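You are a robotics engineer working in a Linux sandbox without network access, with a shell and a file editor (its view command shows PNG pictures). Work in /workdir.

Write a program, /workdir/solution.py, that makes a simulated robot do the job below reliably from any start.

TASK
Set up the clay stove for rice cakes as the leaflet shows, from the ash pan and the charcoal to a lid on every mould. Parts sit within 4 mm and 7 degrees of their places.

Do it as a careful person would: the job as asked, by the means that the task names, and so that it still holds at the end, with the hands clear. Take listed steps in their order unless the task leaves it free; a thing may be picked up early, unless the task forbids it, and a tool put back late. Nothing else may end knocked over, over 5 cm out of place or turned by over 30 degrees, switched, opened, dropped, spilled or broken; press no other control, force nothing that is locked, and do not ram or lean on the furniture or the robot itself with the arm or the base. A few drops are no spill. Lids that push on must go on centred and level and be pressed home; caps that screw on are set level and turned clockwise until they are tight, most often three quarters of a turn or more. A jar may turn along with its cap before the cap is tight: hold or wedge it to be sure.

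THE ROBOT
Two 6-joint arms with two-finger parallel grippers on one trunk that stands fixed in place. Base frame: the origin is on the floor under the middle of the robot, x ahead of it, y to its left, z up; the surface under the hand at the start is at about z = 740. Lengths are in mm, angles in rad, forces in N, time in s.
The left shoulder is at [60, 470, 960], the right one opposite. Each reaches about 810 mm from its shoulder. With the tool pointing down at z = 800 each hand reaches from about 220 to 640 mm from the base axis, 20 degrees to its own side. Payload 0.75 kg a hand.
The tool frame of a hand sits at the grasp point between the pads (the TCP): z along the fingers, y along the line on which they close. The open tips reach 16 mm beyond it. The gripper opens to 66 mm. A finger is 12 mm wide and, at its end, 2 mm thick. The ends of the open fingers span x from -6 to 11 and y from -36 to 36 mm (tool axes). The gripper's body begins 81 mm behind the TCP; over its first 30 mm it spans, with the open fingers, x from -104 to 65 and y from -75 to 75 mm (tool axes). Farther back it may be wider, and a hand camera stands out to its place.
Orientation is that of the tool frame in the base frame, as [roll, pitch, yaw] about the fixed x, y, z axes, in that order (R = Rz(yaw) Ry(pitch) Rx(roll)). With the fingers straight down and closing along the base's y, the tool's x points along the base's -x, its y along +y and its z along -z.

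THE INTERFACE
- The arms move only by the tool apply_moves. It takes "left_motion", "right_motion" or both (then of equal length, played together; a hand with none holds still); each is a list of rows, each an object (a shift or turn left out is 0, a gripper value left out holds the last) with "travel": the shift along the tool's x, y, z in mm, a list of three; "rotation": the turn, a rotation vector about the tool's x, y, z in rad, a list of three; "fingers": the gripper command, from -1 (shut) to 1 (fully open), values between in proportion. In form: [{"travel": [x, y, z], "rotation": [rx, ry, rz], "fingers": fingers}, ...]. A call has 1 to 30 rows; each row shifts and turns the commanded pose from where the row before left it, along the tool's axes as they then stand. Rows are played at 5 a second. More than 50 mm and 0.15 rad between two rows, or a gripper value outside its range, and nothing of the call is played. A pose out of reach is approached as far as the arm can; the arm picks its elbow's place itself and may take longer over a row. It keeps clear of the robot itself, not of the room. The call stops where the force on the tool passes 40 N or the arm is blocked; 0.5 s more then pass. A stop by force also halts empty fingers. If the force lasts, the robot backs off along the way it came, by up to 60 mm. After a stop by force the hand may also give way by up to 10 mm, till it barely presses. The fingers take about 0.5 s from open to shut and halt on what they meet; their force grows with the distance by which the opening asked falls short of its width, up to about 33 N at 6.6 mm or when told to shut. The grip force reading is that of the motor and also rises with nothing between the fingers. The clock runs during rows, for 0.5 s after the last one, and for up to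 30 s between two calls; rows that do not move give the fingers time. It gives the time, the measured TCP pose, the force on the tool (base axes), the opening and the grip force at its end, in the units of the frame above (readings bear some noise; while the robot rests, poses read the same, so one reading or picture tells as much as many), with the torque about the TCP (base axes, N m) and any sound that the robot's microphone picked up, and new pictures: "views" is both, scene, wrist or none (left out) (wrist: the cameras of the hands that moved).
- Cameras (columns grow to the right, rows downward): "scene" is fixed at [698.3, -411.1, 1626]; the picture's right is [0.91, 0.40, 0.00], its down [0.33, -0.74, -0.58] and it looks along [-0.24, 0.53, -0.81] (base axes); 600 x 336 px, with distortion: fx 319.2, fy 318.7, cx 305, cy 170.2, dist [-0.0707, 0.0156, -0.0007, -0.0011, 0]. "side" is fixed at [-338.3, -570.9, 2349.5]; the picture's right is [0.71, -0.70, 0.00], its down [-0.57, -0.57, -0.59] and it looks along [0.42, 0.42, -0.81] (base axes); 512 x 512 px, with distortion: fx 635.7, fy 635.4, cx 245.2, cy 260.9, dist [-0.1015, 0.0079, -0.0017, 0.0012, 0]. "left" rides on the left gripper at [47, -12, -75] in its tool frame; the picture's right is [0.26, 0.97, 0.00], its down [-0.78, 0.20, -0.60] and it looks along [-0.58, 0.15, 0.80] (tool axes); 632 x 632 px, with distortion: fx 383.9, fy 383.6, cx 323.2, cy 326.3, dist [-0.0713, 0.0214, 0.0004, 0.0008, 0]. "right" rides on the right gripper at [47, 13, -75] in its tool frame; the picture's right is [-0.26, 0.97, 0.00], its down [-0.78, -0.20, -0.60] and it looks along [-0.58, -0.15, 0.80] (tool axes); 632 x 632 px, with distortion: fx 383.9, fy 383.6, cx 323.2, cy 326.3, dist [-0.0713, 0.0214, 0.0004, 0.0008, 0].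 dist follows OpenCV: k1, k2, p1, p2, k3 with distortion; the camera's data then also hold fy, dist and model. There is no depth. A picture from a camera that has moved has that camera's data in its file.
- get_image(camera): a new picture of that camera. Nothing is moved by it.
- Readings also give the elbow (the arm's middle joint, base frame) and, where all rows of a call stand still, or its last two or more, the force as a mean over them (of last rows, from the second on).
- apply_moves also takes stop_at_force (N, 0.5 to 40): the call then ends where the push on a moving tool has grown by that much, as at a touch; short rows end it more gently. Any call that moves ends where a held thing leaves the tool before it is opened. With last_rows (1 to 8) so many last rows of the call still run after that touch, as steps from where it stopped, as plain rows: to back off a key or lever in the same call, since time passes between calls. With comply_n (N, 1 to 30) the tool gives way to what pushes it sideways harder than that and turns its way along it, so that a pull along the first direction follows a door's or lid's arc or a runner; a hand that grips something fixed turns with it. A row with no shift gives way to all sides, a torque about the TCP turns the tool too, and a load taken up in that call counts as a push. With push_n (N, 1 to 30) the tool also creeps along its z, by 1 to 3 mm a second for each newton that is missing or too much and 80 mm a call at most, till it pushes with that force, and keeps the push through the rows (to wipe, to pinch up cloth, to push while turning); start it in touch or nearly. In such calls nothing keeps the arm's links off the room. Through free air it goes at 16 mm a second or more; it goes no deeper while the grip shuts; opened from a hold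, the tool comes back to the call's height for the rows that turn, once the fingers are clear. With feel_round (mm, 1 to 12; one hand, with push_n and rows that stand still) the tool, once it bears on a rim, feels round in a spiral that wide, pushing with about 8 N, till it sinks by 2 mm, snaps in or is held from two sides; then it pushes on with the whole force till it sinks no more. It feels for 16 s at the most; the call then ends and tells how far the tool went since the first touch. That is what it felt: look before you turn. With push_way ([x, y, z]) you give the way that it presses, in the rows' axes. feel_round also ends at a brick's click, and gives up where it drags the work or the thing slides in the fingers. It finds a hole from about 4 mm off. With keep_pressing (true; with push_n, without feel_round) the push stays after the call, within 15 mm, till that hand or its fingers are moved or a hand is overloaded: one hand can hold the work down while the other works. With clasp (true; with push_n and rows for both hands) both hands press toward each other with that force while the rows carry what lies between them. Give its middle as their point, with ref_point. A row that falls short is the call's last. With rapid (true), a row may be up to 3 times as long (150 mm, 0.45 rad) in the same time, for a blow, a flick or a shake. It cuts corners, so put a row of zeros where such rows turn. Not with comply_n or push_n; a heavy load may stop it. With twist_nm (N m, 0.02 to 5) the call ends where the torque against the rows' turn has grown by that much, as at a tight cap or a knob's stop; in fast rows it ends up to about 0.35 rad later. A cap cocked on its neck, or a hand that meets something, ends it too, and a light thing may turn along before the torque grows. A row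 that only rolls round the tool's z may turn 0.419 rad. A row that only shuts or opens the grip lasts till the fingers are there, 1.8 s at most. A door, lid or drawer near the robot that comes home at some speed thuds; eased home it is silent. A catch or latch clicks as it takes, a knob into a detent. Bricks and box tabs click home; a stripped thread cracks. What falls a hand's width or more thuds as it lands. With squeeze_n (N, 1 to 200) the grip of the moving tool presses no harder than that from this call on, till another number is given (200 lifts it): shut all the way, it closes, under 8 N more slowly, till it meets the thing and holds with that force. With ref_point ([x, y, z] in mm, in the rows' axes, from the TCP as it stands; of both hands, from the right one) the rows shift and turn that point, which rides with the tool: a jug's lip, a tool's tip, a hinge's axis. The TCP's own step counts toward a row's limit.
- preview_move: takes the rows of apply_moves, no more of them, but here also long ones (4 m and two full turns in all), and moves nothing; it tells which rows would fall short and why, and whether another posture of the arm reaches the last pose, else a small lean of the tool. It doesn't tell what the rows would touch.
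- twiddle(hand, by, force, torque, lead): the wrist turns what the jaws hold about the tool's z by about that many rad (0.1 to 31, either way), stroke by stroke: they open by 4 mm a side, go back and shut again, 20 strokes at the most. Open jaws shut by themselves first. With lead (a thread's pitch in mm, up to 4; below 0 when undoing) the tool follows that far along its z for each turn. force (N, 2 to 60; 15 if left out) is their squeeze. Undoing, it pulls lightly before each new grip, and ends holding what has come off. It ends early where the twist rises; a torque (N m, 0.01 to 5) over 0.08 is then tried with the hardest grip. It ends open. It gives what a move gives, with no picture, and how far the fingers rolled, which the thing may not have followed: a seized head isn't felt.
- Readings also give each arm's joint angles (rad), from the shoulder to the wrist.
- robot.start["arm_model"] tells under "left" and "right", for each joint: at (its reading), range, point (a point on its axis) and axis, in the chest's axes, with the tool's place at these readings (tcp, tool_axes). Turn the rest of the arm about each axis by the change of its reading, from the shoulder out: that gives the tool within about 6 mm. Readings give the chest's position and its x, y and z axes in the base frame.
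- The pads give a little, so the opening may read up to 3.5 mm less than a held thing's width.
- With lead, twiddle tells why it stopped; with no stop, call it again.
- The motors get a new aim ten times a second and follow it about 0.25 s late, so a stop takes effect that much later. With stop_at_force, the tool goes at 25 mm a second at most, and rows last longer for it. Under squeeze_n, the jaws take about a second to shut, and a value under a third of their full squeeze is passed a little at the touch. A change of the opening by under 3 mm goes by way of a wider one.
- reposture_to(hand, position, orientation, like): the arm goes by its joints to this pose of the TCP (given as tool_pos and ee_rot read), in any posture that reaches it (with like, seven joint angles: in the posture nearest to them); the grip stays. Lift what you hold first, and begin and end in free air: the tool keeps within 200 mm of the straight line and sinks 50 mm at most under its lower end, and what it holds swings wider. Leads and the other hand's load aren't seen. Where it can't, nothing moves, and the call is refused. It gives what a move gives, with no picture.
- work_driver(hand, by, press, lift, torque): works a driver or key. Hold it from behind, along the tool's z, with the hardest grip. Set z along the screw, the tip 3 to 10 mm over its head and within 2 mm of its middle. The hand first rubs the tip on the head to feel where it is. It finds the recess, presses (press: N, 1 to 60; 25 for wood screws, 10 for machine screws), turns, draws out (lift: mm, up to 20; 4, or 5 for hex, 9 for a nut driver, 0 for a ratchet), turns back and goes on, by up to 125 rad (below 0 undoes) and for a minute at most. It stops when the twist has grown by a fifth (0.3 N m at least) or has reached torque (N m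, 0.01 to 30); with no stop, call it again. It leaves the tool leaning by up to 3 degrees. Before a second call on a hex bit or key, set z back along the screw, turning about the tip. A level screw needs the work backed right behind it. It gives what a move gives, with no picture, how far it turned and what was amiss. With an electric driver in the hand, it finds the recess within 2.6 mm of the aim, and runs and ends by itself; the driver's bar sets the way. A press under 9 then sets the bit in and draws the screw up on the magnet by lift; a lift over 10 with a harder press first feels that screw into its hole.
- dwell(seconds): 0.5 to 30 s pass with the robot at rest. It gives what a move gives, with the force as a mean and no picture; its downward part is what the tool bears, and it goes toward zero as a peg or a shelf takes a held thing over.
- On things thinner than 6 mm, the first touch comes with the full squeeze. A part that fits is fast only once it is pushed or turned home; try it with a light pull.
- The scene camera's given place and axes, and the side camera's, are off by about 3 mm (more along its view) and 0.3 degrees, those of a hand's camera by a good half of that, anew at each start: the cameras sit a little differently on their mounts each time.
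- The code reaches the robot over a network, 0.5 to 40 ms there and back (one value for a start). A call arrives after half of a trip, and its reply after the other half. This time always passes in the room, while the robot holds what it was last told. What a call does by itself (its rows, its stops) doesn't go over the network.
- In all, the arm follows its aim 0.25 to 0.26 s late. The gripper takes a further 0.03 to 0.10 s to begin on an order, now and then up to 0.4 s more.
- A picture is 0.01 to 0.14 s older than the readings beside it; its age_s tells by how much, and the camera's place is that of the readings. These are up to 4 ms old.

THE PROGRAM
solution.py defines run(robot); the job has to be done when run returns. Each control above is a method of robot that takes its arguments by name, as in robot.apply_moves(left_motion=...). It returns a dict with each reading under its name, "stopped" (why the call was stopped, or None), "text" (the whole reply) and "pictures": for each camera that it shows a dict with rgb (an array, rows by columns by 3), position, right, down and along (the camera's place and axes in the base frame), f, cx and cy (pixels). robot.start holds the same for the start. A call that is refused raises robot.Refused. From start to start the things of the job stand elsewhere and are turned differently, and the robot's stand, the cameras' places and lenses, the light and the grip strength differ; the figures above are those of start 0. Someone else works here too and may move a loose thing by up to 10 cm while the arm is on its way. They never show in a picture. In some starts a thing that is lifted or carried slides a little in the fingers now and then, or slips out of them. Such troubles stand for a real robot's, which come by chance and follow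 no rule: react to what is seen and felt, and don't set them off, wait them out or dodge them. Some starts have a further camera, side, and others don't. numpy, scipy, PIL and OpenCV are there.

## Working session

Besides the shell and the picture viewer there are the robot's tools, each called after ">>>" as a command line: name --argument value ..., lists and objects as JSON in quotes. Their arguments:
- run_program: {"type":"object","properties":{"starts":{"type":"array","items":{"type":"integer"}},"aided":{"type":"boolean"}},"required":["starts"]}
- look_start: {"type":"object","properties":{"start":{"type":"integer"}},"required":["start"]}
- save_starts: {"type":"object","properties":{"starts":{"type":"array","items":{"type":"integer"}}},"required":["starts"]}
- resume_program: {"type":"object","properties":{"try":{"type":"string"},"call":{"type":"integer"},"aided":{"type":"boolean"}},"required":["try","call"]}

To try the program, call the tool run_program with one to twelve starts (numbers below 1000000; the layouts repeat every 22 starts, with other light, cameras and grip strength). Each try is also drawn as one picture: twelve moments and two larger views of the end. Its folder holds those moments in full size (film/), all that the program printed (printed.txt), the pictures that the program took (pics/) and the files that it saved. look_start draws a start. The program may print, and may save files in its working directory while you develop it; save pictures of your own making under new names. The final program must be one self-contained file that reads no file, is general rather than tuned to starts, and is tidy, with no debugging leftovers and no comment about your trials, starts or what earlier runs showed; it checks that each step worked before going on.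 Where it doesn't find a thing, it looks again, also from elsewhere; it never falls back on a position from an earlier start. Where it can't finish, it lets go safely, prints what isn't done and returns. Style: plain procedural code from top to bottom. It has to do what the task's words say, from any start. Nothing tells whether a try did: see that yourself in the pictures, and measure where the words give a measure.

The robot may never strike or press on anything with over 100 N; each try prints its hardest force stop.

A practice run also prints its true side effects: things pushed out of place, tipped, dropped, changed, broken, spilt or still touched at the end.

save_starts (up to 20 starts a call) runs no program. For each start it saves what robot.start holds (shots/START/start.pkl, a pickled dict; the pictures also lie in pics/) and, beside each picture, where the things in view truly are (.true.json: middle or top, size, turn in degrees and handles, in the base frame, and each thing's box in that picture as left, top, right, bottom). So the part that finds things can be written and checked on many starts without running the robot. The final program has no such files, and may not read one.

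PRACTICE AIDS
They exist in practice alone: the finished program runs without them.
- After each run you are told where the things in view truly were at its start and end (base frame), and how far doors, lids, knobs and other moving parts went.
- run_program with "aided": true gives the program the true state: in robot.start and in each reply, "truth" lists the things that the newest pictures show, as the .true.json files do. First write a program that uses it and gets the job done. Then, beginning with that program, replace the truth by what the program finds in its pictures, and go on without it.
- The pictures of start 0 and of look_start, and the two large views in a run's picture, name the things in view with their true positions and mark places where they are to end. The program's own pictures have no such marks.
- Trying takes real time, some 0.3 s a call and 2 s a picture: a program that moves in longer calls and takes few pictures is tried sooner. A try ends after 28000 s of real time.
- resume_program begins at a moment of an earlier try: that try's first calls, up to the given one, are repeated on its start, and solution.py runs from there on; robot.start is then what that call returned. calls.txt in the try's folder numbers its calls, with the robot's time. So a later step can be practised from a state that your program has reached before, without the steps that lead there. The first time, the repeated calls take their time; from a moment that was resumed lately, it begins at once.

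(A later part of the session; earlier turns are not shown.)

```bash
cd /workdir; cat src/p3_plan.py
```

```text
# ---------------------------------------------------------------- planning

OPEN = 66.0
TABLE_BACK = 680.0
EASY_TORQUE = 10.0  # N m that a shoulder raises with strength to spare
TILTS = np.array([0, 8, 16, 22, 28, 32, 36, 40, 43, 46, 49, 52, 55]) * DEG
ROUND = np.arange(24) * 15 * DEG
SIGHT = np.array([-0.27, 0.0, 0.963])

# For each kind: how far the fingers open round it, from how far off it is looked at, the turns
# at which it fits its seat, and its holds. A hold is the point between the pads and the hand's
# heading, both in the part's axes, and the part's width there. Holds after the first one of a pan,
# mould or lid only serve to fetch it from an awkward place.
HANDLING = {
    'pan': Record(opening=36.0, distance=130, turns=[0],
                  holds=[((0, -57, 12.5), np.pi / 2, 12.2)] + [((side * 33.5, 10, 14), turn * np.pi / 2, 2.5)
                                                              for side in (-1, 1) for turn in (-1, 1)]),
    'basket': Record(opening=50.0, distance=100, turns=None, holds=[((0, 0, 47), 0, 18.0)]),
    'plate': Record(opening=35.0, distance=150, turns=[0, np.pi],
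                    holds=[(hole / 2 + 6.5 * UP, bearing(hole) + side * np.pi / 2, 20.5) for hole in HOLES[1:] for side in (-1, 1)]),
    'mould': Record(opening=OPEN, distance=70, turns=None, holds=[((0, 0, 18), 0, 56.0), ((-3, 0, 19.5), 0, 56.0)]),
    'lid': Record(opening=44.0, distance=70, turns=None, holds=[((0, 0, 26), 0, 17.8), ((-3, 0, 30), 0, 17.8)]),
}


def finger_points(opening):
    return np.vstack([finger_corners(opening, side)[:9] for side in (-1, 1)])


# The gripper's rail, its camera, the housing opposite the camera, and the wrist.
HAND_BODY = np.vstack([block((-26, 26), (-75, -50, -25, 0, 25, 50, 75), (-81, -100)),
                       block((43, 62), (-22, 0, 22), (-73, -90)), block((-65, -90, -104), (-25, 0, 25), (-85, -140)),
                       block((-32, 32), (-32, 32), (-130, -165, -200))])
OPEN_HAND = np.vstack([HAND_BODY, finger_points(OPEN), block((-22, 22), (-62, 62), (-50,))])


def is_round(kind):
    return HANDLING[kind].turns is None


def rings_besides(job, *left_out):
    return solids_of([thing for thing in job.things if all(thing is not other for other in left_out)])


def rings_round(job, thing, on_stove):
    """What the fingers must keep clear of at a part. On the stove they may come close to the plate."""
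    return rings_besides(job, thing, *parts(job, 'plate') * bool(on_stove))


def supposing(job, changed, *instead):
    """The job as it would be with a part left out, and others in its stead."""
    return Record(arms=job.arms, things=[thing for thing in job.things if thing is not changed] + list(instead))


def imagined(kind, pose):
    return Record(kind=kind, pose=pose, base=None)


def gaps(points, rings):
    """How far each point is from the parts."""
    radial = norm(points[:, None, :2] - rings[:, :2], axis=2)
    across = np.maximum(radial - rings[:, 3], rings[:, 2] - radial)
    upright = np.maximum(points[:, 2:] - rings[:, 5], rings[:, 4] - points[:, 2:])
    return np.maximum(across, upright).min(1, initial=500)


def stand_gap(points):
    """How far the points are from the robot's deck and the feet of its arms."""
    x, y, z = points[:, 0], np.abs(points[:, 1]), points[:, 2]
    return min(np.max([x - 180, y - 630, z - 845], 0).min(), np.maximum(np.hypot(x - 60, y - 470) - 115, z - 960).min())


def room(arm, pose, q, opening, rings):
    """The least room that fingers, hand and forearm have to spare at this pose and these joints."""
    _, elbow, wrist, as_read = links(q)
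    body = np.vstack([carried(pose, HAND_BODY), np.linspace(wrist, elbow, 8)[:6] + arm.shoulder - 38 * UP])
    hand = np.vstack([carried(pose, OPEN_HAND), carried(as_read, OPEN_HAND) + arm.shoulder])
    return min(gaps(carried(pose, finger_points(opening)), rings).min() - 1, gaps(body, rings).min() - 4,
               body[:, 2].min() - TABLE - 4, stand_gap(hand))


def backed_off(pose, distance):
    return shifted(pose, distance * (0.25 * UP - 0.75 * pose[:3, 2]))


def effort(arm, poses, opening, rings, mass=0.0):
    """How awkward these poses are for the arm with a load of that mass. Infinite where one cannot be taken."""
    total = 0
    for pose in poses:
        if norm(pose[:3, 3] - pose[:3, 2] * HAND - arm.shoulder) > WRIST_REACH + 25:
            return np.inf
        q = joints_for(arm, pose, 1)
        spare = joint_room(q)
        gap = room(arm, pose, q, opening, rings) if spare > 0 else -1
        if gap < 0:
            return np.inf
        overhang = max(carried(pose, HAND_BODY)[:, 0].max() - TABLE_BACK, 0)
        failures = sum(norm(pose[:3, 3] - bad[:3, 3]) < 150 and np.trace(pose[:3, :3].T @ bad[:3, :3]) > 2.85 for bad in arm.failed_at)
        strain = torques(arm, q)[0][1] + 9.81 * mass * norm(pose[:2, 3] - arm.shoulder[:2]) / 1000
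        total = max(total, 6 * abs(q[5]) + 6 * abs(q[3]) + 150 * max(0.25 - spare, 0) + 3 * max(11 - gap, 0)
                    + 0.4 * overhang + 15 * failures + 40 * max(strain - EASY_TORQUE, 0))
    return total


def easiest(options):
    """The (effort, ...) option of least effort, or None."""
    return min((option for option in options if option[0] < np.inf), key=lambda option: option[0], default=None)


def pinch(point, heading, tilt):
    return frame(point, hand_axes(heading, tilt)) @ frame(-PAD)


def upright(pose, turn=0.0):
    return frame(pose[:3, 3], rot_z(bearing(pose[:3, 0]) + turn))


def pick_pose(thing, hold, heading):
    """The tool's pose for a hold. A round part is taken at any heading."""
    if is_round(thing.kind):
        point = carried(hold, PAD) * UP
        return frame(carried(place(thing), point) - point, rot_z(heading)) @ hold
    return upright(place(thing)) @ hold


def headings_for(arm, point, hold, zero):
    """Headings to try at a round part. A hand that is much tilted has to point away from its shoulder."""
    if hold[2, 2] < -np.cos(30 * DEG):
        return ROUND + zero
    return bearing(point - arm.shoulder) + np.arange(-56, 57, 7) * DEG


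def best_pick(job, arm, thing, hold):
    """The easiest heading at which the arm can take a part by this hold."""
    rings = rings_round(job, thing, thing.base)
    headings = headings_for(arm, spot(thing), hold, bearing(place(thing.base or thing)[:3, 0])) if is_round(thing.kind) else [0]
    poses = [(pick_pose(thing, hold, heading), heading) for heading in headings]
    opening = HANDLING[thing.kind].opening
    return easiest((effort(arm, [pose, backed_off(pose, 50)], opening, rings, MASS[thing.kind]), heading) for pose, heading in poses)


def best_drop(job, arm, kind, hold, target, leaving=None):
    """The easiest turn at which the arm can set a part down at the target."""
    how = HANDLING[kind]
    rings = rings_round(job, leaving, target[2, 3] > TABLE + 100)
    zero = bearing(target[:3, 0])
    turns = headings_for(arm, target[:3, 3], hold, zero) - zero if is_round(kind) else how.turns
    poses = [(target @ frame(0, rot_z(turn)) @ hold, turn) for turn in turns]
    return easiest((effort(arm, [pose, shifted(pose, 35 * UP)], how.opening, rings, MASS[kind]), turn) for pose, turn in poses)


def ways_to_take(job, thing, tilts, fetching):
    """The ways in which an arm can take the part, by growing tilt, each with its effort."""
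    holds = HANDLING[thing.kind].holds
    proper = len(holds) if thing.kind == 'plate' else 1
    for tilt in tilts:
        for arm in job.arms:
            for i, (point, heading, width) in enumerate(holds if fetching else holds[:proper]):
                hold = pinch(point, heading, tilt)
                pick = best_pick(job, arm, thing, hold)
                if pick:
                    yield tilt / DEG + pick[0] + 12 * (i >= proper), Record(arm=arm, thing=thing, hold=hold, width=width, heading=pick[1], tilt=tilt)


def plan_move(job, ways, target, drop=best_drop):
    """The easiest of these ways to take a part that also lets it be set down at the target, or None."""
    options = []
    for cost, plan in ways:
        if options and plan.tilt / DEG + 15 > easiest(options)[0]:
            break
        end = drop(job, plan.arm, plan.thing.kind, plan.hold, target, plan.thing)
        if end:
            options.append((cost + end[0], Record(**vars(plan), turn=end[1], target=target)))
    return easiest(options)


def fetches(job, thing):
    """The easiest ways to take a part only to set it down elsewhere on the table."""
    return sorted(sorted(ways_to_take(job, thing, TILTS, True), key=lambda way: way[0])[:10], key=lambda way: way[1].tilt)


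def free_spots(job, kind, remoteness, leaving=None):
    """Poses with room for a part on the stretch of table that the parts first stood on, nearest first."""
    grid = block(np.arange(205 + RADIUS[kind], job.stove_home[0] + 70, 20), np.arange(-600, 950, 20), [TABLE])
    roomy = grid[gaps(grid + 5 * UP, rings_besides(job, leaving)) > RADIUS[kind] + (10 if kind == 'pan' else 25)]
    spots = []
    for point in sorted(roomy, key=remoteness):
        if cv2.pointPolygonTest(job.field, tuple(point[:2]), True) > -15 and all(norm(point - other) > 50 for other in spots):
            spots.append(point)
    return [frame(point, rot_z(turn)) for point in spots for turn in (ROUND[::3] if kind == 'pan' else [0])]


def plan_clearing(job, thing, out_of_the_way):
    """A plan that moves a part to a near spot that is out of the way, or None."""
    spots = free_spots(job, thing.kind, lambda point: norm(point - spot(thing)))
    ways = fetches(job, thing)
    return easiest(filter(None, (plan_move(job, ways, pose) for pose in [pose for pose in spots if out_of_the_way(pose[:3, 3])][:6])))


def aloft(arm, pose, height):
    """The pose raised to a height and drawn in from the back of the table."""
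    out = pose[:3, 3] - arm.shoulder
    reach = 570 + HAND * max(pose[:2, 2] @ out[:2] / norm(out[:2]) - 0.3, 0)
    lifted = shifted(pose, max(height - pose[2, 3], 0) * UP - max(norm(out[:2]) - reach, 0) * way(bearing(out)))
    return within_reach(arm, lifted)


def route(job, arm, goal):
    """The lowest way to the goal that keeps the hand and what it holds clear of everything."""
    start, rings = tool(arm), rings_besides(job)
    load = carried(arm.grasp, np.vstack(HULLS[arm.held.kind])) if arm.held else PAD[None]

    def spare(pose):
        q, points = joints_for(arm, pose, 1), carried(pose, load)
        return min(room(arm, pose, q, OPEN, rings), gaps(points, rings).min(), stand_gap(points), 22 + 400 * joint_room(q))

    wanted, ways = min(22, spare(start) - 2, spare(goal) - 2), []
    for height in TABLE + np.array([70, 100, 140, 180, 220, 270]):
        first, last = aloft(arm, start, height), aloft(arm, goal, height)
        across = swing(arm, first, last)
        poses = line(start, first, 35) + across + line(last, goal, 30)
        least = min(min(map(spare, poses)) - wanted, min(map(spare, across[1:-2]), default=22) - 22)
        ways.append((-least, poses))
        if least >= 0:
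            break
    return easiest(ways)[1]


def view_pose(arm, target, distance, heading, tilt):
    """The tool's pose at which the camera has the target at that distance, clear of the fingers."""
    axes = hand_axes(heading, tilt)
    side = 1 if arm.name == 'right' else -1
    offset = np.array([47, 12.5 * side, -76]) + distance * (SIGHT - [0, 0.07 * side, 0])
    return within_reach(arm, frame(np.array(target) - axes @ offset, axes))


def best_view(job, arm, target, distance, headings=ROUND, tilts=(-15, 0, 15, 30)):
    """The easiest pose from which the arm sees the target, or None."""
    rings, options = rings_besides(job), []
    for heading in headings:
        for tilt in tilts:
            pose = view_pose(arm, target, distance, heading, tilt * DEG)
            askew = np.cross(carried(inv(pose @ arm.mount), target), inv(arm.mount)[:3, :3] @ SIGHT)
            options.append((effort(arm, [pose], OPEN, rings) + 0.3 * abs(tilt) + 0.4 * norm(askew), pose))
    return easiest(options)
```

```bash
cd /workdir; cat src/p4_work.py
```

```text
# ---------------------------------------------------------------- going and looking

PARKED = {'left': frame((330, 620, 1040), hand_axes(20 * DEG, 0)), 'right': frame((310, -490, 1040), hand_axes(0, 0))}

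# Places on the table to look at, with the hand's heading and tilt in degrees.
SURVEY = [('left', 340, 560, 10, -12), ('left', 480, 350, -70, -8), ('left', 340, 150, 10, -15),
          ('right', 400, -80, 100, -10), ('right', 400, -260, 10, -12), ('right', 620, -130, 30, 0),
          ('right', 340, 60, 30, -10), ('right', 470, -400, -50, -8), ('left', 620, 200, -30, 0),
          ('left', 520, 580, 0, -10), ('left', 380, 800, 70, -10)]


def move(job, arm, poses, **options):
    if not follow(job, arm, poses, **options):
        raise Trouble(f'the {arm.name} arm was stopped: {job.reply["stopped"] or "out of reach"}')


def settle(job, arm, pose, within, tries=4):
    """Corrects the tool's place until it is that close across, and twice that close in height."""
    for _ in range(tries):
        if norm(miss(arm, pose) * [1, 1, 0.5]) < within:
            break
        move(job, arm, [pose])


def park(job, arm):
    if not arm.parked:
        move(job, arm, route(job, arm, PARKED[arm.name]))
        arm.parked = True


def go(job, arm, goal, **options):
    """Takes the tool to a pose in free air, with the other arm out of the way."""
    for each in job.arms:
        if each.adrift:
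            anchor(job, each)
        if each is not arm:
            park(job, each)
    move(job, arm, route(job, arm, goal), **options)


def look_from(job, arm, pose, seek=False):
    go(job, arm, pose, picture=True, opening=None if arm.held else OPEN)
    return look(job, arm, seek)


def look_at(job, target, distance, **choices):
    """Looks at a place with the arm that does so more easily."""
    views = [(best_view(job, arm, target, distance, **choices), arm) for arm in job.arms]
    best = easiest((view[0] + 15 * arm.parked, view[1], arm) for view, arm in views if view)
    return best and look_from(job, best[2], best[1], seek=True)


def survey(job, kinds):
    """Looks over the whole table, in up to three rounds, until the map has every part of these kinds."""
    for shift, turn in ((0, 0), (-45, 35), (45, -35)):
        for name, x, y, heading, tilt in SURVEY:
            if set(kinds) & set(lacking(job)):
                arm = job.arms[name == 'right']
                look_from(job, arm, view_pose(arm, [x, y + shift, TABLE], 400, (heading + turn) * DEG, tilt * DEG), seek=True)


def take_stock(job):
    """Seeks the parts that have gone missing: first near where they were, then all over the table."""
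    if any(thing.misses for thing in job.things):
        for distance, headings in ((300, ROUND), (400, ROUND[3::6]), (240, ROUND[::6])):
            for thing in [thing for thing in job.things if thing.misses]:
                if thing.kind in lacking(job) and thing.misses:
                    look_at(job, spot(thing) + 100 * UP * (thing.kind == 'stove'), distance, headings=headings)
        survey(job, [thing.kind for thing in job.things if thing.misses])
    for thing in [thing for thing in job.things if thing.misses]:
        if thing.kind == 'stove':
            raise Trouble('the stove was not found again')
        forget(job, thing)


# ---------------------------------------------------------------- taking and setting down

def holding(arm):
    return bool(arm.held) and arm.plan.width - 6 < arm.opening < arm.plan.width + 5


def check_hold(job, arm):
    """Makes sure from the last picture that the part is still in the fingers."""
    if not holding(arm):
        raise Trouble(f'the {arm.held.kind} slipped out of the fingers')
    log('  hold', job, arm)


def check_stove(job, *views):
    """Makes sure that the stove is not missing, and that it or a part on it showed in one of these views."""
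    marks = [thing for thing in job.things if thing.kind == 'stove' or thing.seated]
    if stove_of(job).misses or (views and not any(thing.seen is view for thing in marks for view in views)):
        stove_of(job).misses += 1
        raise Trouble('the stove is not where it was seen')


def carry(job, arm, poses, **options):
    """Moves the held part, and looks at it and at what lies ahead."""
    move(job, arm, poses, picture=True, **options)
    look(job, arm)
    check_hold(job, arm)


def take(job, plan):
    """Looks at the part from close by, takes it and lifts it."""
    arm, thing, how = plan.arm, plan.thing, HANDLING[plan.thing.kind]
    planned = pick_pose(thing, plan.hold, plan.heading)
    view = look_from(job, arm, within_reach(arm, backed_off(planned, how.distance)))
    pose = pick_pose(thing, plan.hold, plan.heading)
    log('take', job, arm, plan)
    if thing.seen is not view:
        thing.misses += 1
        raise Trouble(f'the {thing.kind} is not where it was seen')
    if norm(pose[:3, 3] - planned[:3, 3]) > 15:
        raise Trouble(f'the {thing.kind} has moved')
    if room(arm, pose, joints_for(arm, pose), how.opening, rings_round(job, thing, thing.base)) < -4:
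        raise Trouble(f'something has come in the way of the {thing.kind}')
    above = backed_off(pose, 22)
    move(job, arm, line(tool(arm), above, 30), opening=how.opening)
    settle(job, arm, above, 2.0)
    move(job, arm, line(above, pose, 12), touching=True)
    if miss(arm, pose)[2] > 4:
        loosen(job, thing, 8, 5 * DEG)
        raise Trouble(f'the fingers landed on the {thing.kind}')
    settle(job, arm, pose, 1.6, 2)
    taken_at = tool(arm)
    grip(job, arm, 0)
    if not plan.width - 5 < arm.opening < plan.width + 3:
        loosen(job, thing, 8, 5 * DEG)
        raise Trouble(f'the fingers missed the {thing.kind}')
    arm.grasp = inv(taken_at) @ pose @ inv(plan.hold)
    arm.grasp[1, 3] = inv(plan.hold)[1, 3]
    arm.held, arm.plan = thing, plan
    forget(job, thing)
    if not (thing.kind == 'pan' and thing.base):
        carry(job, arm, line(tool(arm), shifted(pose, 35 * UP), 14))


def on_table(pose):
    return frame([*pose[:2, 3], TABLE], upright(pose)[:3, :3])


def let_go(job, arm, base=None):
    """Opens the fingers and puts the part on the map where it was."""
    kind, pose = arm.held.kind, tool(arm) @ arm.grasp
    arm.held = None
    grip(job, arm, min(arm.plan.width + 12, OPEN))
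    if base:
        return remember(job, kind, inv(place(base)) @ pose, [2.5] * 3 + [2 / RADIUS[kind]] * 3, base, 1)
    return remember(job, kind, on_table(pose), ON_TABLE * [3, 3, 1, 1, 1, 0.05], None, 1)


def step_back(job, arm, distance):
    """Draws the open hand off what it has set down, and looks at it."""
    start = tool(arm)
    clear = shifted(start, 16 * UP)
    move(job, arm, line(start, clear, 12), touching=True)
    move(job, arm, line(clear, within_reach(arm, backed_off(clear, distance - 16)), 30), picture=True, opening=OPEN)
    return look(job, arm)


def set_aside(job, arm, target, turn):
    """Sets the held part down on the table."""
    kind = arm.held.kind

    def pose_at(height):
        return shifted(upright(target, turn) @ inv(arm.grasp), height * UP)

    if norm(miss(arm, pose_at(0))) > 45:
        look_from(job, arm, within_reach(arm, pose_at(35)))
        check_hold(job, arm)
    move(job, arm, line(tool(arm), pose_at(0), 10), touching=True)
    let_go(job, arm)
    step_back(job, arm, HANDLING[kind].distance)


def shift_part(job, plan):
    take(job, plan)
    set_aside(job, plan.arm, plan.target, plan.turn)


def set_in(job, plan, seat):
    """Carries the held part over its seat, looks at both, and lowers it in."""
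    arm, entry = plan.arm, seat.entry

    def pose_at(height):
        return shifted(upright(seat_pose(job, seat), plan.turn) @ inv(arm.grasp), height * UP)

    first = look_from(job, arm, within_reach(arm, pose_at(entry + 25)))
    check_hold(job, arm)
    check_stove(job)
    carry(job, arm, line(tool(arm), pose_at(entry), 14))
    check_stove(job, first, arm.view)
    settle(job, arm, pose_at(entry), 1.2)
    move(job, arm, line(pose_at(entry), pose_at(4), 7))
    settle(job, arm, pose_at(4), 0.8, 3)
    log('  above', np.round(miss(arm, pose_at(4)), 1))
    move(job, arm, [pose_at(1), pose_at(-1.5)], touching=True)
    log('  down', np.round(miss(arm, pose_at(0)), 1))
    thing = let_go(job, arm, stove_of(job))
    step_back(job, arm, HANDLING[seat.kind].distance)
    return thing


def note_fall(job, arm):
    """Puts a part that has slipped out on the map below the hand, to be sought there."""
    kind, stove, pose = arm.held.kind, stove_of(job), upright(tool(arm) @ arm.grasp)
    on_stove = inv(stove.pose) @ pose
    if norm(on_stove[:2, 3]) < (182 if kind == 'pan' else 120):
        on_stove[2, 3] = LEVEL.get(kind, 5)
        fallen = remember(job, kind, on_stove, [6, 6, 5, 0.1, 0.1, 0.1], stove)
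    else:
        fallen = remember(job, kind, on_table(pose), ON_TABLE * [8, 8, 1, 1, 1, 0.1])
    fallen.misses, arm.held = 1, None


def put_down(job, arm):
    """Sets the held part down on the table: where it is if it hangs low and clear, or else on the nearest free spot."""
    pose, kind = tool(arm) @ arm.grasp, arm.held.kind
    underside = carried(on_table(pose), np.vstack(HULLS[kind]))
    if pose[2, 3] < TABLE + 40 and gaps(underside, rings_besides(job)).min() > 3:
        return set_aside(job, arm, on_table(pose), 0)
    lift_clear(job, arm)
    spots = free_spots(job, kind, lambda point: norm(point - pose[:3, 3]))[:40]
    drops = [(best_drop(job, arm, kind, inv(arm.grasp), target), target) for target in spots]
    best = easiest((drop[0] + 0.3 * norm((target - pose)[:3, 3]), target, drop[1]) for drop, target in drops if drop)
    if not best:
        raise Trouble(f'there is no room to put the {kind} down')
    set_aside(job, arm, best[1], best[2])


def lift_clear(job, arm):
    if tool(arm)[2, 3] < TABLE + 220:
        follow(job, arm, line(tool(arm), within_reach(arm, backed_off(tool(arm), 45)), 15), touching=True)


def recover(job):
    """After a trouble, empties both hands and lifts them clear."""
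    for arm in sorted(job.arms, key=lambda arm: bool(arm.held)):
        if not arm.parked:
            arm.failed_at.append(tool(arm))
        if arm.held and not holding(arm):
            note_fall(job, arm)
        if not arm.held:
            grip(job, arm, max(arm.opening + 8, 30) if arm.opening < 58 else OPEN)
            lift_clear(job, arm)
        elif arm.held.kind == 'pan' and in_doorway(job, arm):
            leave_pan(job, arm)
        else:
            put_down(job, arm)


# ---------------------------------------------------------------- the stove and the ash pan

PAN_HOME = frame([0, -75.5, 7.7])
PAN_NOSE = np.array([0.0, 77.0, 0.0])

# The doorway is only 3 mm wider than the pan. So the pan goes in askew, one corner first, is laid
# against that corner's jamb and only then straightened. Each row gives, for the pan's nose: the
# distance from home, the height over the sill, the shift to the side and the skew in degrees.
PAN_WAY = np.array([(140, 45, -2.5, 13), (128, 16, -2.5, 13), (128, -3, -2.5, 13),
                    (126, 2.3, -2.5, 13), (122.5, 2.3, -2.5, 13), (119.5, 2.3, -2.5, 13),
                    (116, 2.3, -2.5, 13), (112, 1.8, -2.5, 13), (108.5, 1, -1.5, 13), (106, 0.5, 1.5, 13), (104, 0, 4, 13),
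                    (101.5, 0, 4.5, 10), (99, 0, 5, 7), (96, 0, 5, 4.5), (92, 0, 4, 2), (87, 0, 2, 0),
                    (60, 0, 0, 0), (30, 0, 0, 0), (0, 0, 0, 0)])
PAN_DOWN, PAN_AIM, PAN_CORNER, PAN_STRAIGHTEN = PAN_WAY[:3], PAN_WAY[3:6], PAN_WAY[6:11], PAN_WAY[11:16]

# Dragged by its rim, the stove turns about a point this far beyond its middle, and trails the hand.
DRAG_PIVOT, DRAG_LAG = 75.0, 3 * DEG


def stove_of(job):
    return parts(job, 'stove')[0]


def find_doorway(job):
    """The notches give the stove's turn but for half a round. A look at its wall settles that."""
    for distance in (270, 320, 230):
        stove, options = stove_of(job), []
        for flip in (0, np.pi):
            pose = upright(stove.pose, flip)
            headings = bearing(pose[:3, 1]) + np.array([-40, -20, 0, 20, 40]) * DEG
            for arm in job.arms:
                view = best_view(job, arm, carried(pose, [0, -110, 35]), distance, headings, (15, 25))
                options += [(view[0], view[1], arm, flip)] if view else []
        if not options:
            continue
        _, pose, arm, flip = easiest(options)
        view = look_from(job, arm, pose)
        pose = inv(camera(arm)) @ upright(stove.pose, flip)
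        score = match(view, np.r_[JAMBS, LINTEL], pose)
        log('door', flip, round(score, 2))
        if stove.seen is view and in_sight(view, JAMBS, pose).mean() > 0.7 and not 0.25 < score < 0.4:
            if (score > 0.3) == bool(flip):
                turn_half_round(job, stove)
            return
    raise Trouble("the stove's opening was not found")


def pan_drawn(out, rise=0, side=0, skew=0):
    """The pan's pose from its home, for a row of its way. Its handle goes up as it comes out."""
    dip = 2 * DEG * np.clip((out - 15) / 50, 0, 1)
    return frame(PAN_NOSE + [side, -out, rise], rot_z(skew * DEG) @ rot_x(-dip)) @ frame(-PAN_NOSE)


def pan_way(job, arm, kind, hold, target, *ignored):
    """The effort of sliding the pan home along its own axis, or None."""
    poses = [target @ pan_drawn(*row) for row in PAN_WAY[[0, 2, 10, 15, 16, 18]]]
    outline = np.vstack([carried(pose, np.vstack(HULLS['pan'])) for pose in poses])
    if gaps(outline, rings_besides(job, stove_of(job), *ignored)).min() < 0:
        return None
    return easiest([(effort(arm, [pose @ hold for pose in poses[:2] + poses[3::2]], 24, rings_besides(job, *ignored)), 0.0)])


def in_pans_way(job, stove_pose):
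    """The small parts that stand in front of the stove's opening."""
    small = parts(job, 'mould') + parts(job, 'lid')
    return [thing for thing in small if box(90, -345, 0)(*carried(inv(stove_pose), spot(thing))[:2])]


def turn_wanted(job, last):
    """The turn of the stove after which an arm can slide the pan in with room to spare, best the way of the last turn."""
    stove, pan = stove_of(job), parts(job, 'pan')[0]
    turns = np.arange(-180, 180, 5) * DEG
    efforts = np.full(len(turns), np.inf)
    for arm in job.arms:
        for tilt in TILTS[3:5]:
            hold = pinch(*HANDLING['pan'].holds[0][:2], tilt)
            extra = tilt / DEG + (0 if best_pick(job, arm, pan, hold) else 30)
            for i, turn in enumerate(turns):
                crowd = in_pans_way(job, upright(stove.pose, turn))
                found = pan_way(job, arm, 'pan', hold, upright(stove.pose, turn) @ PAN_HOME, pan, *crowd)
                efforts[i] = min(efforts[i], found[0] + extra + 30 * len(crowd)) if found else efforts[i]
    options = [(efforts[len(turns) // 2] - 20, 0.0)]
    for spread in (0, 1, 2):
        worst = np.max([np.roll(efforts, step) for step in range(-spread, spread + 1)], 0)
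        options += zip(worst + 40 * (2 - spread) + (0.3 + 0.7 * (turns * last < 0)) * np.abs(turns) / DEG, turns)
    if not easiest(options):
        raise Trouble('there is no room to slide the pan in')
    log('turn wanted', np.round(np.array(easiest(options)) / [1, DEG]), 'now', np.round(options[0][0] + 20))
    return easiest(options)[1]


def crampedness(job, shift):
    """How hard the small parts round the stove are to fetch, were the stove shifted so and full of lids."""
    stove = stove_of(job)
    pose = shifted(stove.pose, shift)
    total = 2 * max(norm(pose[:3, 3] - job.stove_home) - 42, 0) + 3 * max(135 - gaps(pose[None, :3, 3] + 5 * UP, rings_besides(job, stove))[0], 0)
    for thing in parts(job, 'mould') + parts(job, 'lid'):
        if norm(spot(thing) - job.stove_home) < (340 if spot(thing)[0] > job.stove_home[0] + 60 else 240):
            alone = Record(arms=job.arms, things=[imagined('stove', pose), imagined('all lids', pose)])
            total += min([cost for cost, _ in islice(ways_to_take(alone, thing, TILTS[::2], True), 4)] + [200])
    return total


def stove_goal(job):
    """The spot, within 4 cm of where the stove stands, at which it is least in the way."""
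    shifts = [np.zeros(3)] + [length * way(angle * DEG) for length in (20, 38) for angle in (90, 135, 180)]
    return spot(stove_of(job)) + min(shifts, key=lambda shift: crampedness(job, shift) + 0.3 * norm(shift))


def rim_places(job):
    """The directions from the stove's middle in which its rim can be pinched, clear of the notches."""
    return [stove_of(job).pose[:3, :3] @ way(angle) for angle in ROUND if abs(np.sin(angle)) > 0.3]


def turning_strokes(job, by):
    """The strokes that turn the stove by an angle, each with a cost for where it takes the stove."""
    stove, strokes = stove_of(job), []
    for out in rim_places(job):
        steps = [spun(np.eye(4), spot(stove) - DRAG_PIVOT * out, by * share) for share in eased(int(abs(by) / (3.5 * DEG)) + 2)]
        after = carried(steps[-1], spot(stove))
        astray = norm(after - job.stove_goal) + max(after[0] - job.stove_home[0] - 15, 0)
        strokes.append((astray + 2 * max(150 - gaps(after[None] + 5 * UP, rings_besides(job, stove))[0], 0), out, steps))
    return strokes


def pulling_strokes(job, shift):
    """The strokes that pull the stove along by the rim that leads."""
    steps = [frame(shift * (1 + 4 / norm(shift)) * share) for share in eased(int(norm(shift) / 8) + 2)]
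    return [(100 * norm(out - shift / norm(shift)), out, steps) for out in rim_places(job) if out @ shift > 0.7 * norm(shift)]


def drag_stove(job, strokes):
    """Pinches the stove's rim and drags it by the easiest of these strokes."""
    stove, options = stove_of(job), []
    rings = rings_besides(job, stove)
    for cost, out, steps in strokes:
        for arm in job.arms:
            for side in (-1, 1):
                for tilt in (0, 15 * DEG):
                    start = pinch(spot(stove) + 120 * out + 118 * UP, bearing(out) + side * np.pi / 2, tilt)
                    poses = [backed_off(start, 50), start, steps[len(steps) // 2] @ start, steps[-1] @ start]
                    options.append((cost + effort(arm, poses, 36, rings) + 15 * arm.parked + tilt / DEG, arm, inv(stove.pose) @ start, steps))
    if not easiest(options):
        raise Trouble("the stove's rim is out of reach")
    _, arm, hold, steps = easiest(options)
    before = stove.pose
    check_stove(job, look_from(job, arm, within_reach(arm, backed_off(stove.pose @ hold, 110))))
    stove = stove_of(job)
    if norm(spot(stove) - before[:3, 3]) > 15:
        raise Trouble('the stove has moved')
    start = stove.pose @ hold
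    move(job, arm, line(tool(arm), backed_off(start, 16), 30), opening=36)
    settle(job, arm, backed_off(start, 16), 2.0)
    move(job, arm, line(tool(arm), start, 8), touching=True)
    grip(job, arm, 0)
    stove.misses = 1
    if not 7 < arm.opening < 17:
        raise Trouble("the fingers missed the stove's rim")
    start = tool(arm)
    dragged = follow(job, arm, [step @ start for step in steps], touching=True)
    stove.pose = on_table(tool(arm) @ inv(start) @ stove.pose)
    loosen(job, stove, 10, 6 * DEG)
    if dragged:
        move(job, arm, [tool(arm)], touching=True)
    grip(job, arm, 40)
    move(job, arm, line(tool(arm), within_reach(arm, shifted(tool(arm), 50 * UP)), 20))
    take_stock(job)
    log('drag', np.round(step_of(steps[-1])[5] / DEG), 'turned', np.round(step_of(stove_of(job).pose @ inv(before))[5] / DEG, 1), 'shift', np.round((stove_of(job).pose - before)[:2, 3]), 'planned', np.round((steps[-1] @ before - before)[:2, 3]), 'from home', np.round(spot(stove_of(job)) - job.stove_home)[:2], 'goal', np.round(job.stove_goal - job.stove_home)[:2])


def make_way_for_pan(job):
    """Turns the stove's opening toward free table, pulls it out of the arms' way, and clears its opening."""
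    turn = 0
    for _ in range(10):
        turn, shift = turn_wanted(job, turn), (job.stove_goal - spot(stove_of(job))) * [1, 1, 0]
        if turn:
            drag_stove(job, turning_strokes(job, turn / np.ceil(abs(turn) / (36 * DEG)) + DRAG_LAG * np.sign(turn)))
        elif norm(shift) > 10 and crampedness(job, np.zeros(3)) > crampedness(job, shift) + 15:
            drag_stove(job, pulling_strokes(job, shift))
        else:
            break
    to_stove = inv(stove_of(job).pose)
    for thing in in_pans_way(job, stove_of(job).pose):
        best = plan_clearing(job, thing, lambda point: not box(120, -380, 0)(*carried(to_stove, point)[:2]))
        if best:
            shift_part(job, best[1])


def pan_nose(job, arm):
    """Where the nose of the held pan is: its distance from home, its height over the sill and its shift to the side."""
    side, along, rise = carried(inv(upright(stove_of(job).pose) @ PAN_HOME) @ tool(arm) @ arm.grasp, PAN_NOSE) - PAN_NOSE
    return np.array([-along, rise, side])


def in_doorway(job, arm):
    out, rise, side = pan_nose(job, arm)
    return out < 120 and abs(rise) < 15 and abs(side) < 30


def leave_pan(job, arm):
    """Lets go of the pan in the stove, draws the hand back and looks."""
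    thing = let_go(job, arm, stove_of(job))
    loosen(job, stove_of(job), 3, 2 * DEG)
    out = shifted(tool(arm), -45 * tool(arm)[:3, 2])
    move(job, arm, line(tool(arm), out, 15), touching=True)
    move(job, arm, line(out, backed_off(out, 50), 30), picture=True, opening=OPEN)
    look(job, arm)
    return thing


def enter_doorway(job, arm, pose_at, offset):
    """Aims the pan at the doorway by sight and feeds its nose in. Tells whether it went in."""
    carry(job, arm, line(tool(arm), pose_at(PAN_DOWN[2]), 10))
    for _ in range(3):
        for i, row in enumerate(PAN_AIM + offset):
            (carry if i else move)(job, arm, [pose_at(row)])
            log('  nose', np.round(pan_nose(job, arm), 1))
        if (np.abs(pan_nose(job, arm) - row[:3]) < [5, 1.3, 2.5]).all():
            break
    check_stove(job)
    for rows, slack in ((PAN_CORNER, 6.5), (PAN_STRAIGHTEN, 11)):
        move(job, arm, [pose_at(row) for row in rows + offset], touching=True)
        log('  in', offset, np.round(pan_nose(job, arm), 1), job.reply[arm.name + '_force'])
        if pan_nose(job, arm)[0] > rows[-1, 0] + slack:
            loosen(job, stove_of(job), 3, 1.5 * DEG)
            return False
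    return True


def slide_in(job, plan, seat):
    """Brings the held pan to the doorway and slides it home. Where it is held up, it aims anew."""
    arm = plan.arm

    def pose_at(row):
        return seat_pose(job, seat) @ pan_drawn(*row) @ inv(arm.grasp)

    if not plan.thing.base:
        look_from(job, arm, pose_at(PAN_DOWN[0]))
        check_hold(job, arm)
        check_stove(job)
        move(job, arm, line(tool(arm), pose_at(PAN_DOWN[1]), 14))
    for higher, aside in ((0, 0), (0, 0), (-1.5, 0), (0, 2.5), (0, -2.5), (1.5, 0), (-3, 0), (3, 0), (None, None)):
        if pan_nose(job, arm)[0] < 95:
            break
        if in_doorway(job, arm):
            move(job, arm, line(tool(arm), shifted(tool(arm), (pan_nose(job, arm)[0] - 128) * seat_pose(job, seat)[:3, 1]), 10), touching=True)
        if higher is None:
            raise Trouble('the pan did not go into the opening')
        if enter_doorway(job, arm, pose_at, np.array([0, higher, aside, 0])):
            break
    start = pan_nose(job, arm)[0]
    move(job, arm, [pose_at([start - (start + 5) * share]) for share in eased(int(start / 12) + 2)], touching=True)
    log('  home', np.round(pan_nose(job, arm), 1), job.reply[arm.name + '_force'])
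    return leave_pan(job, arm)
```

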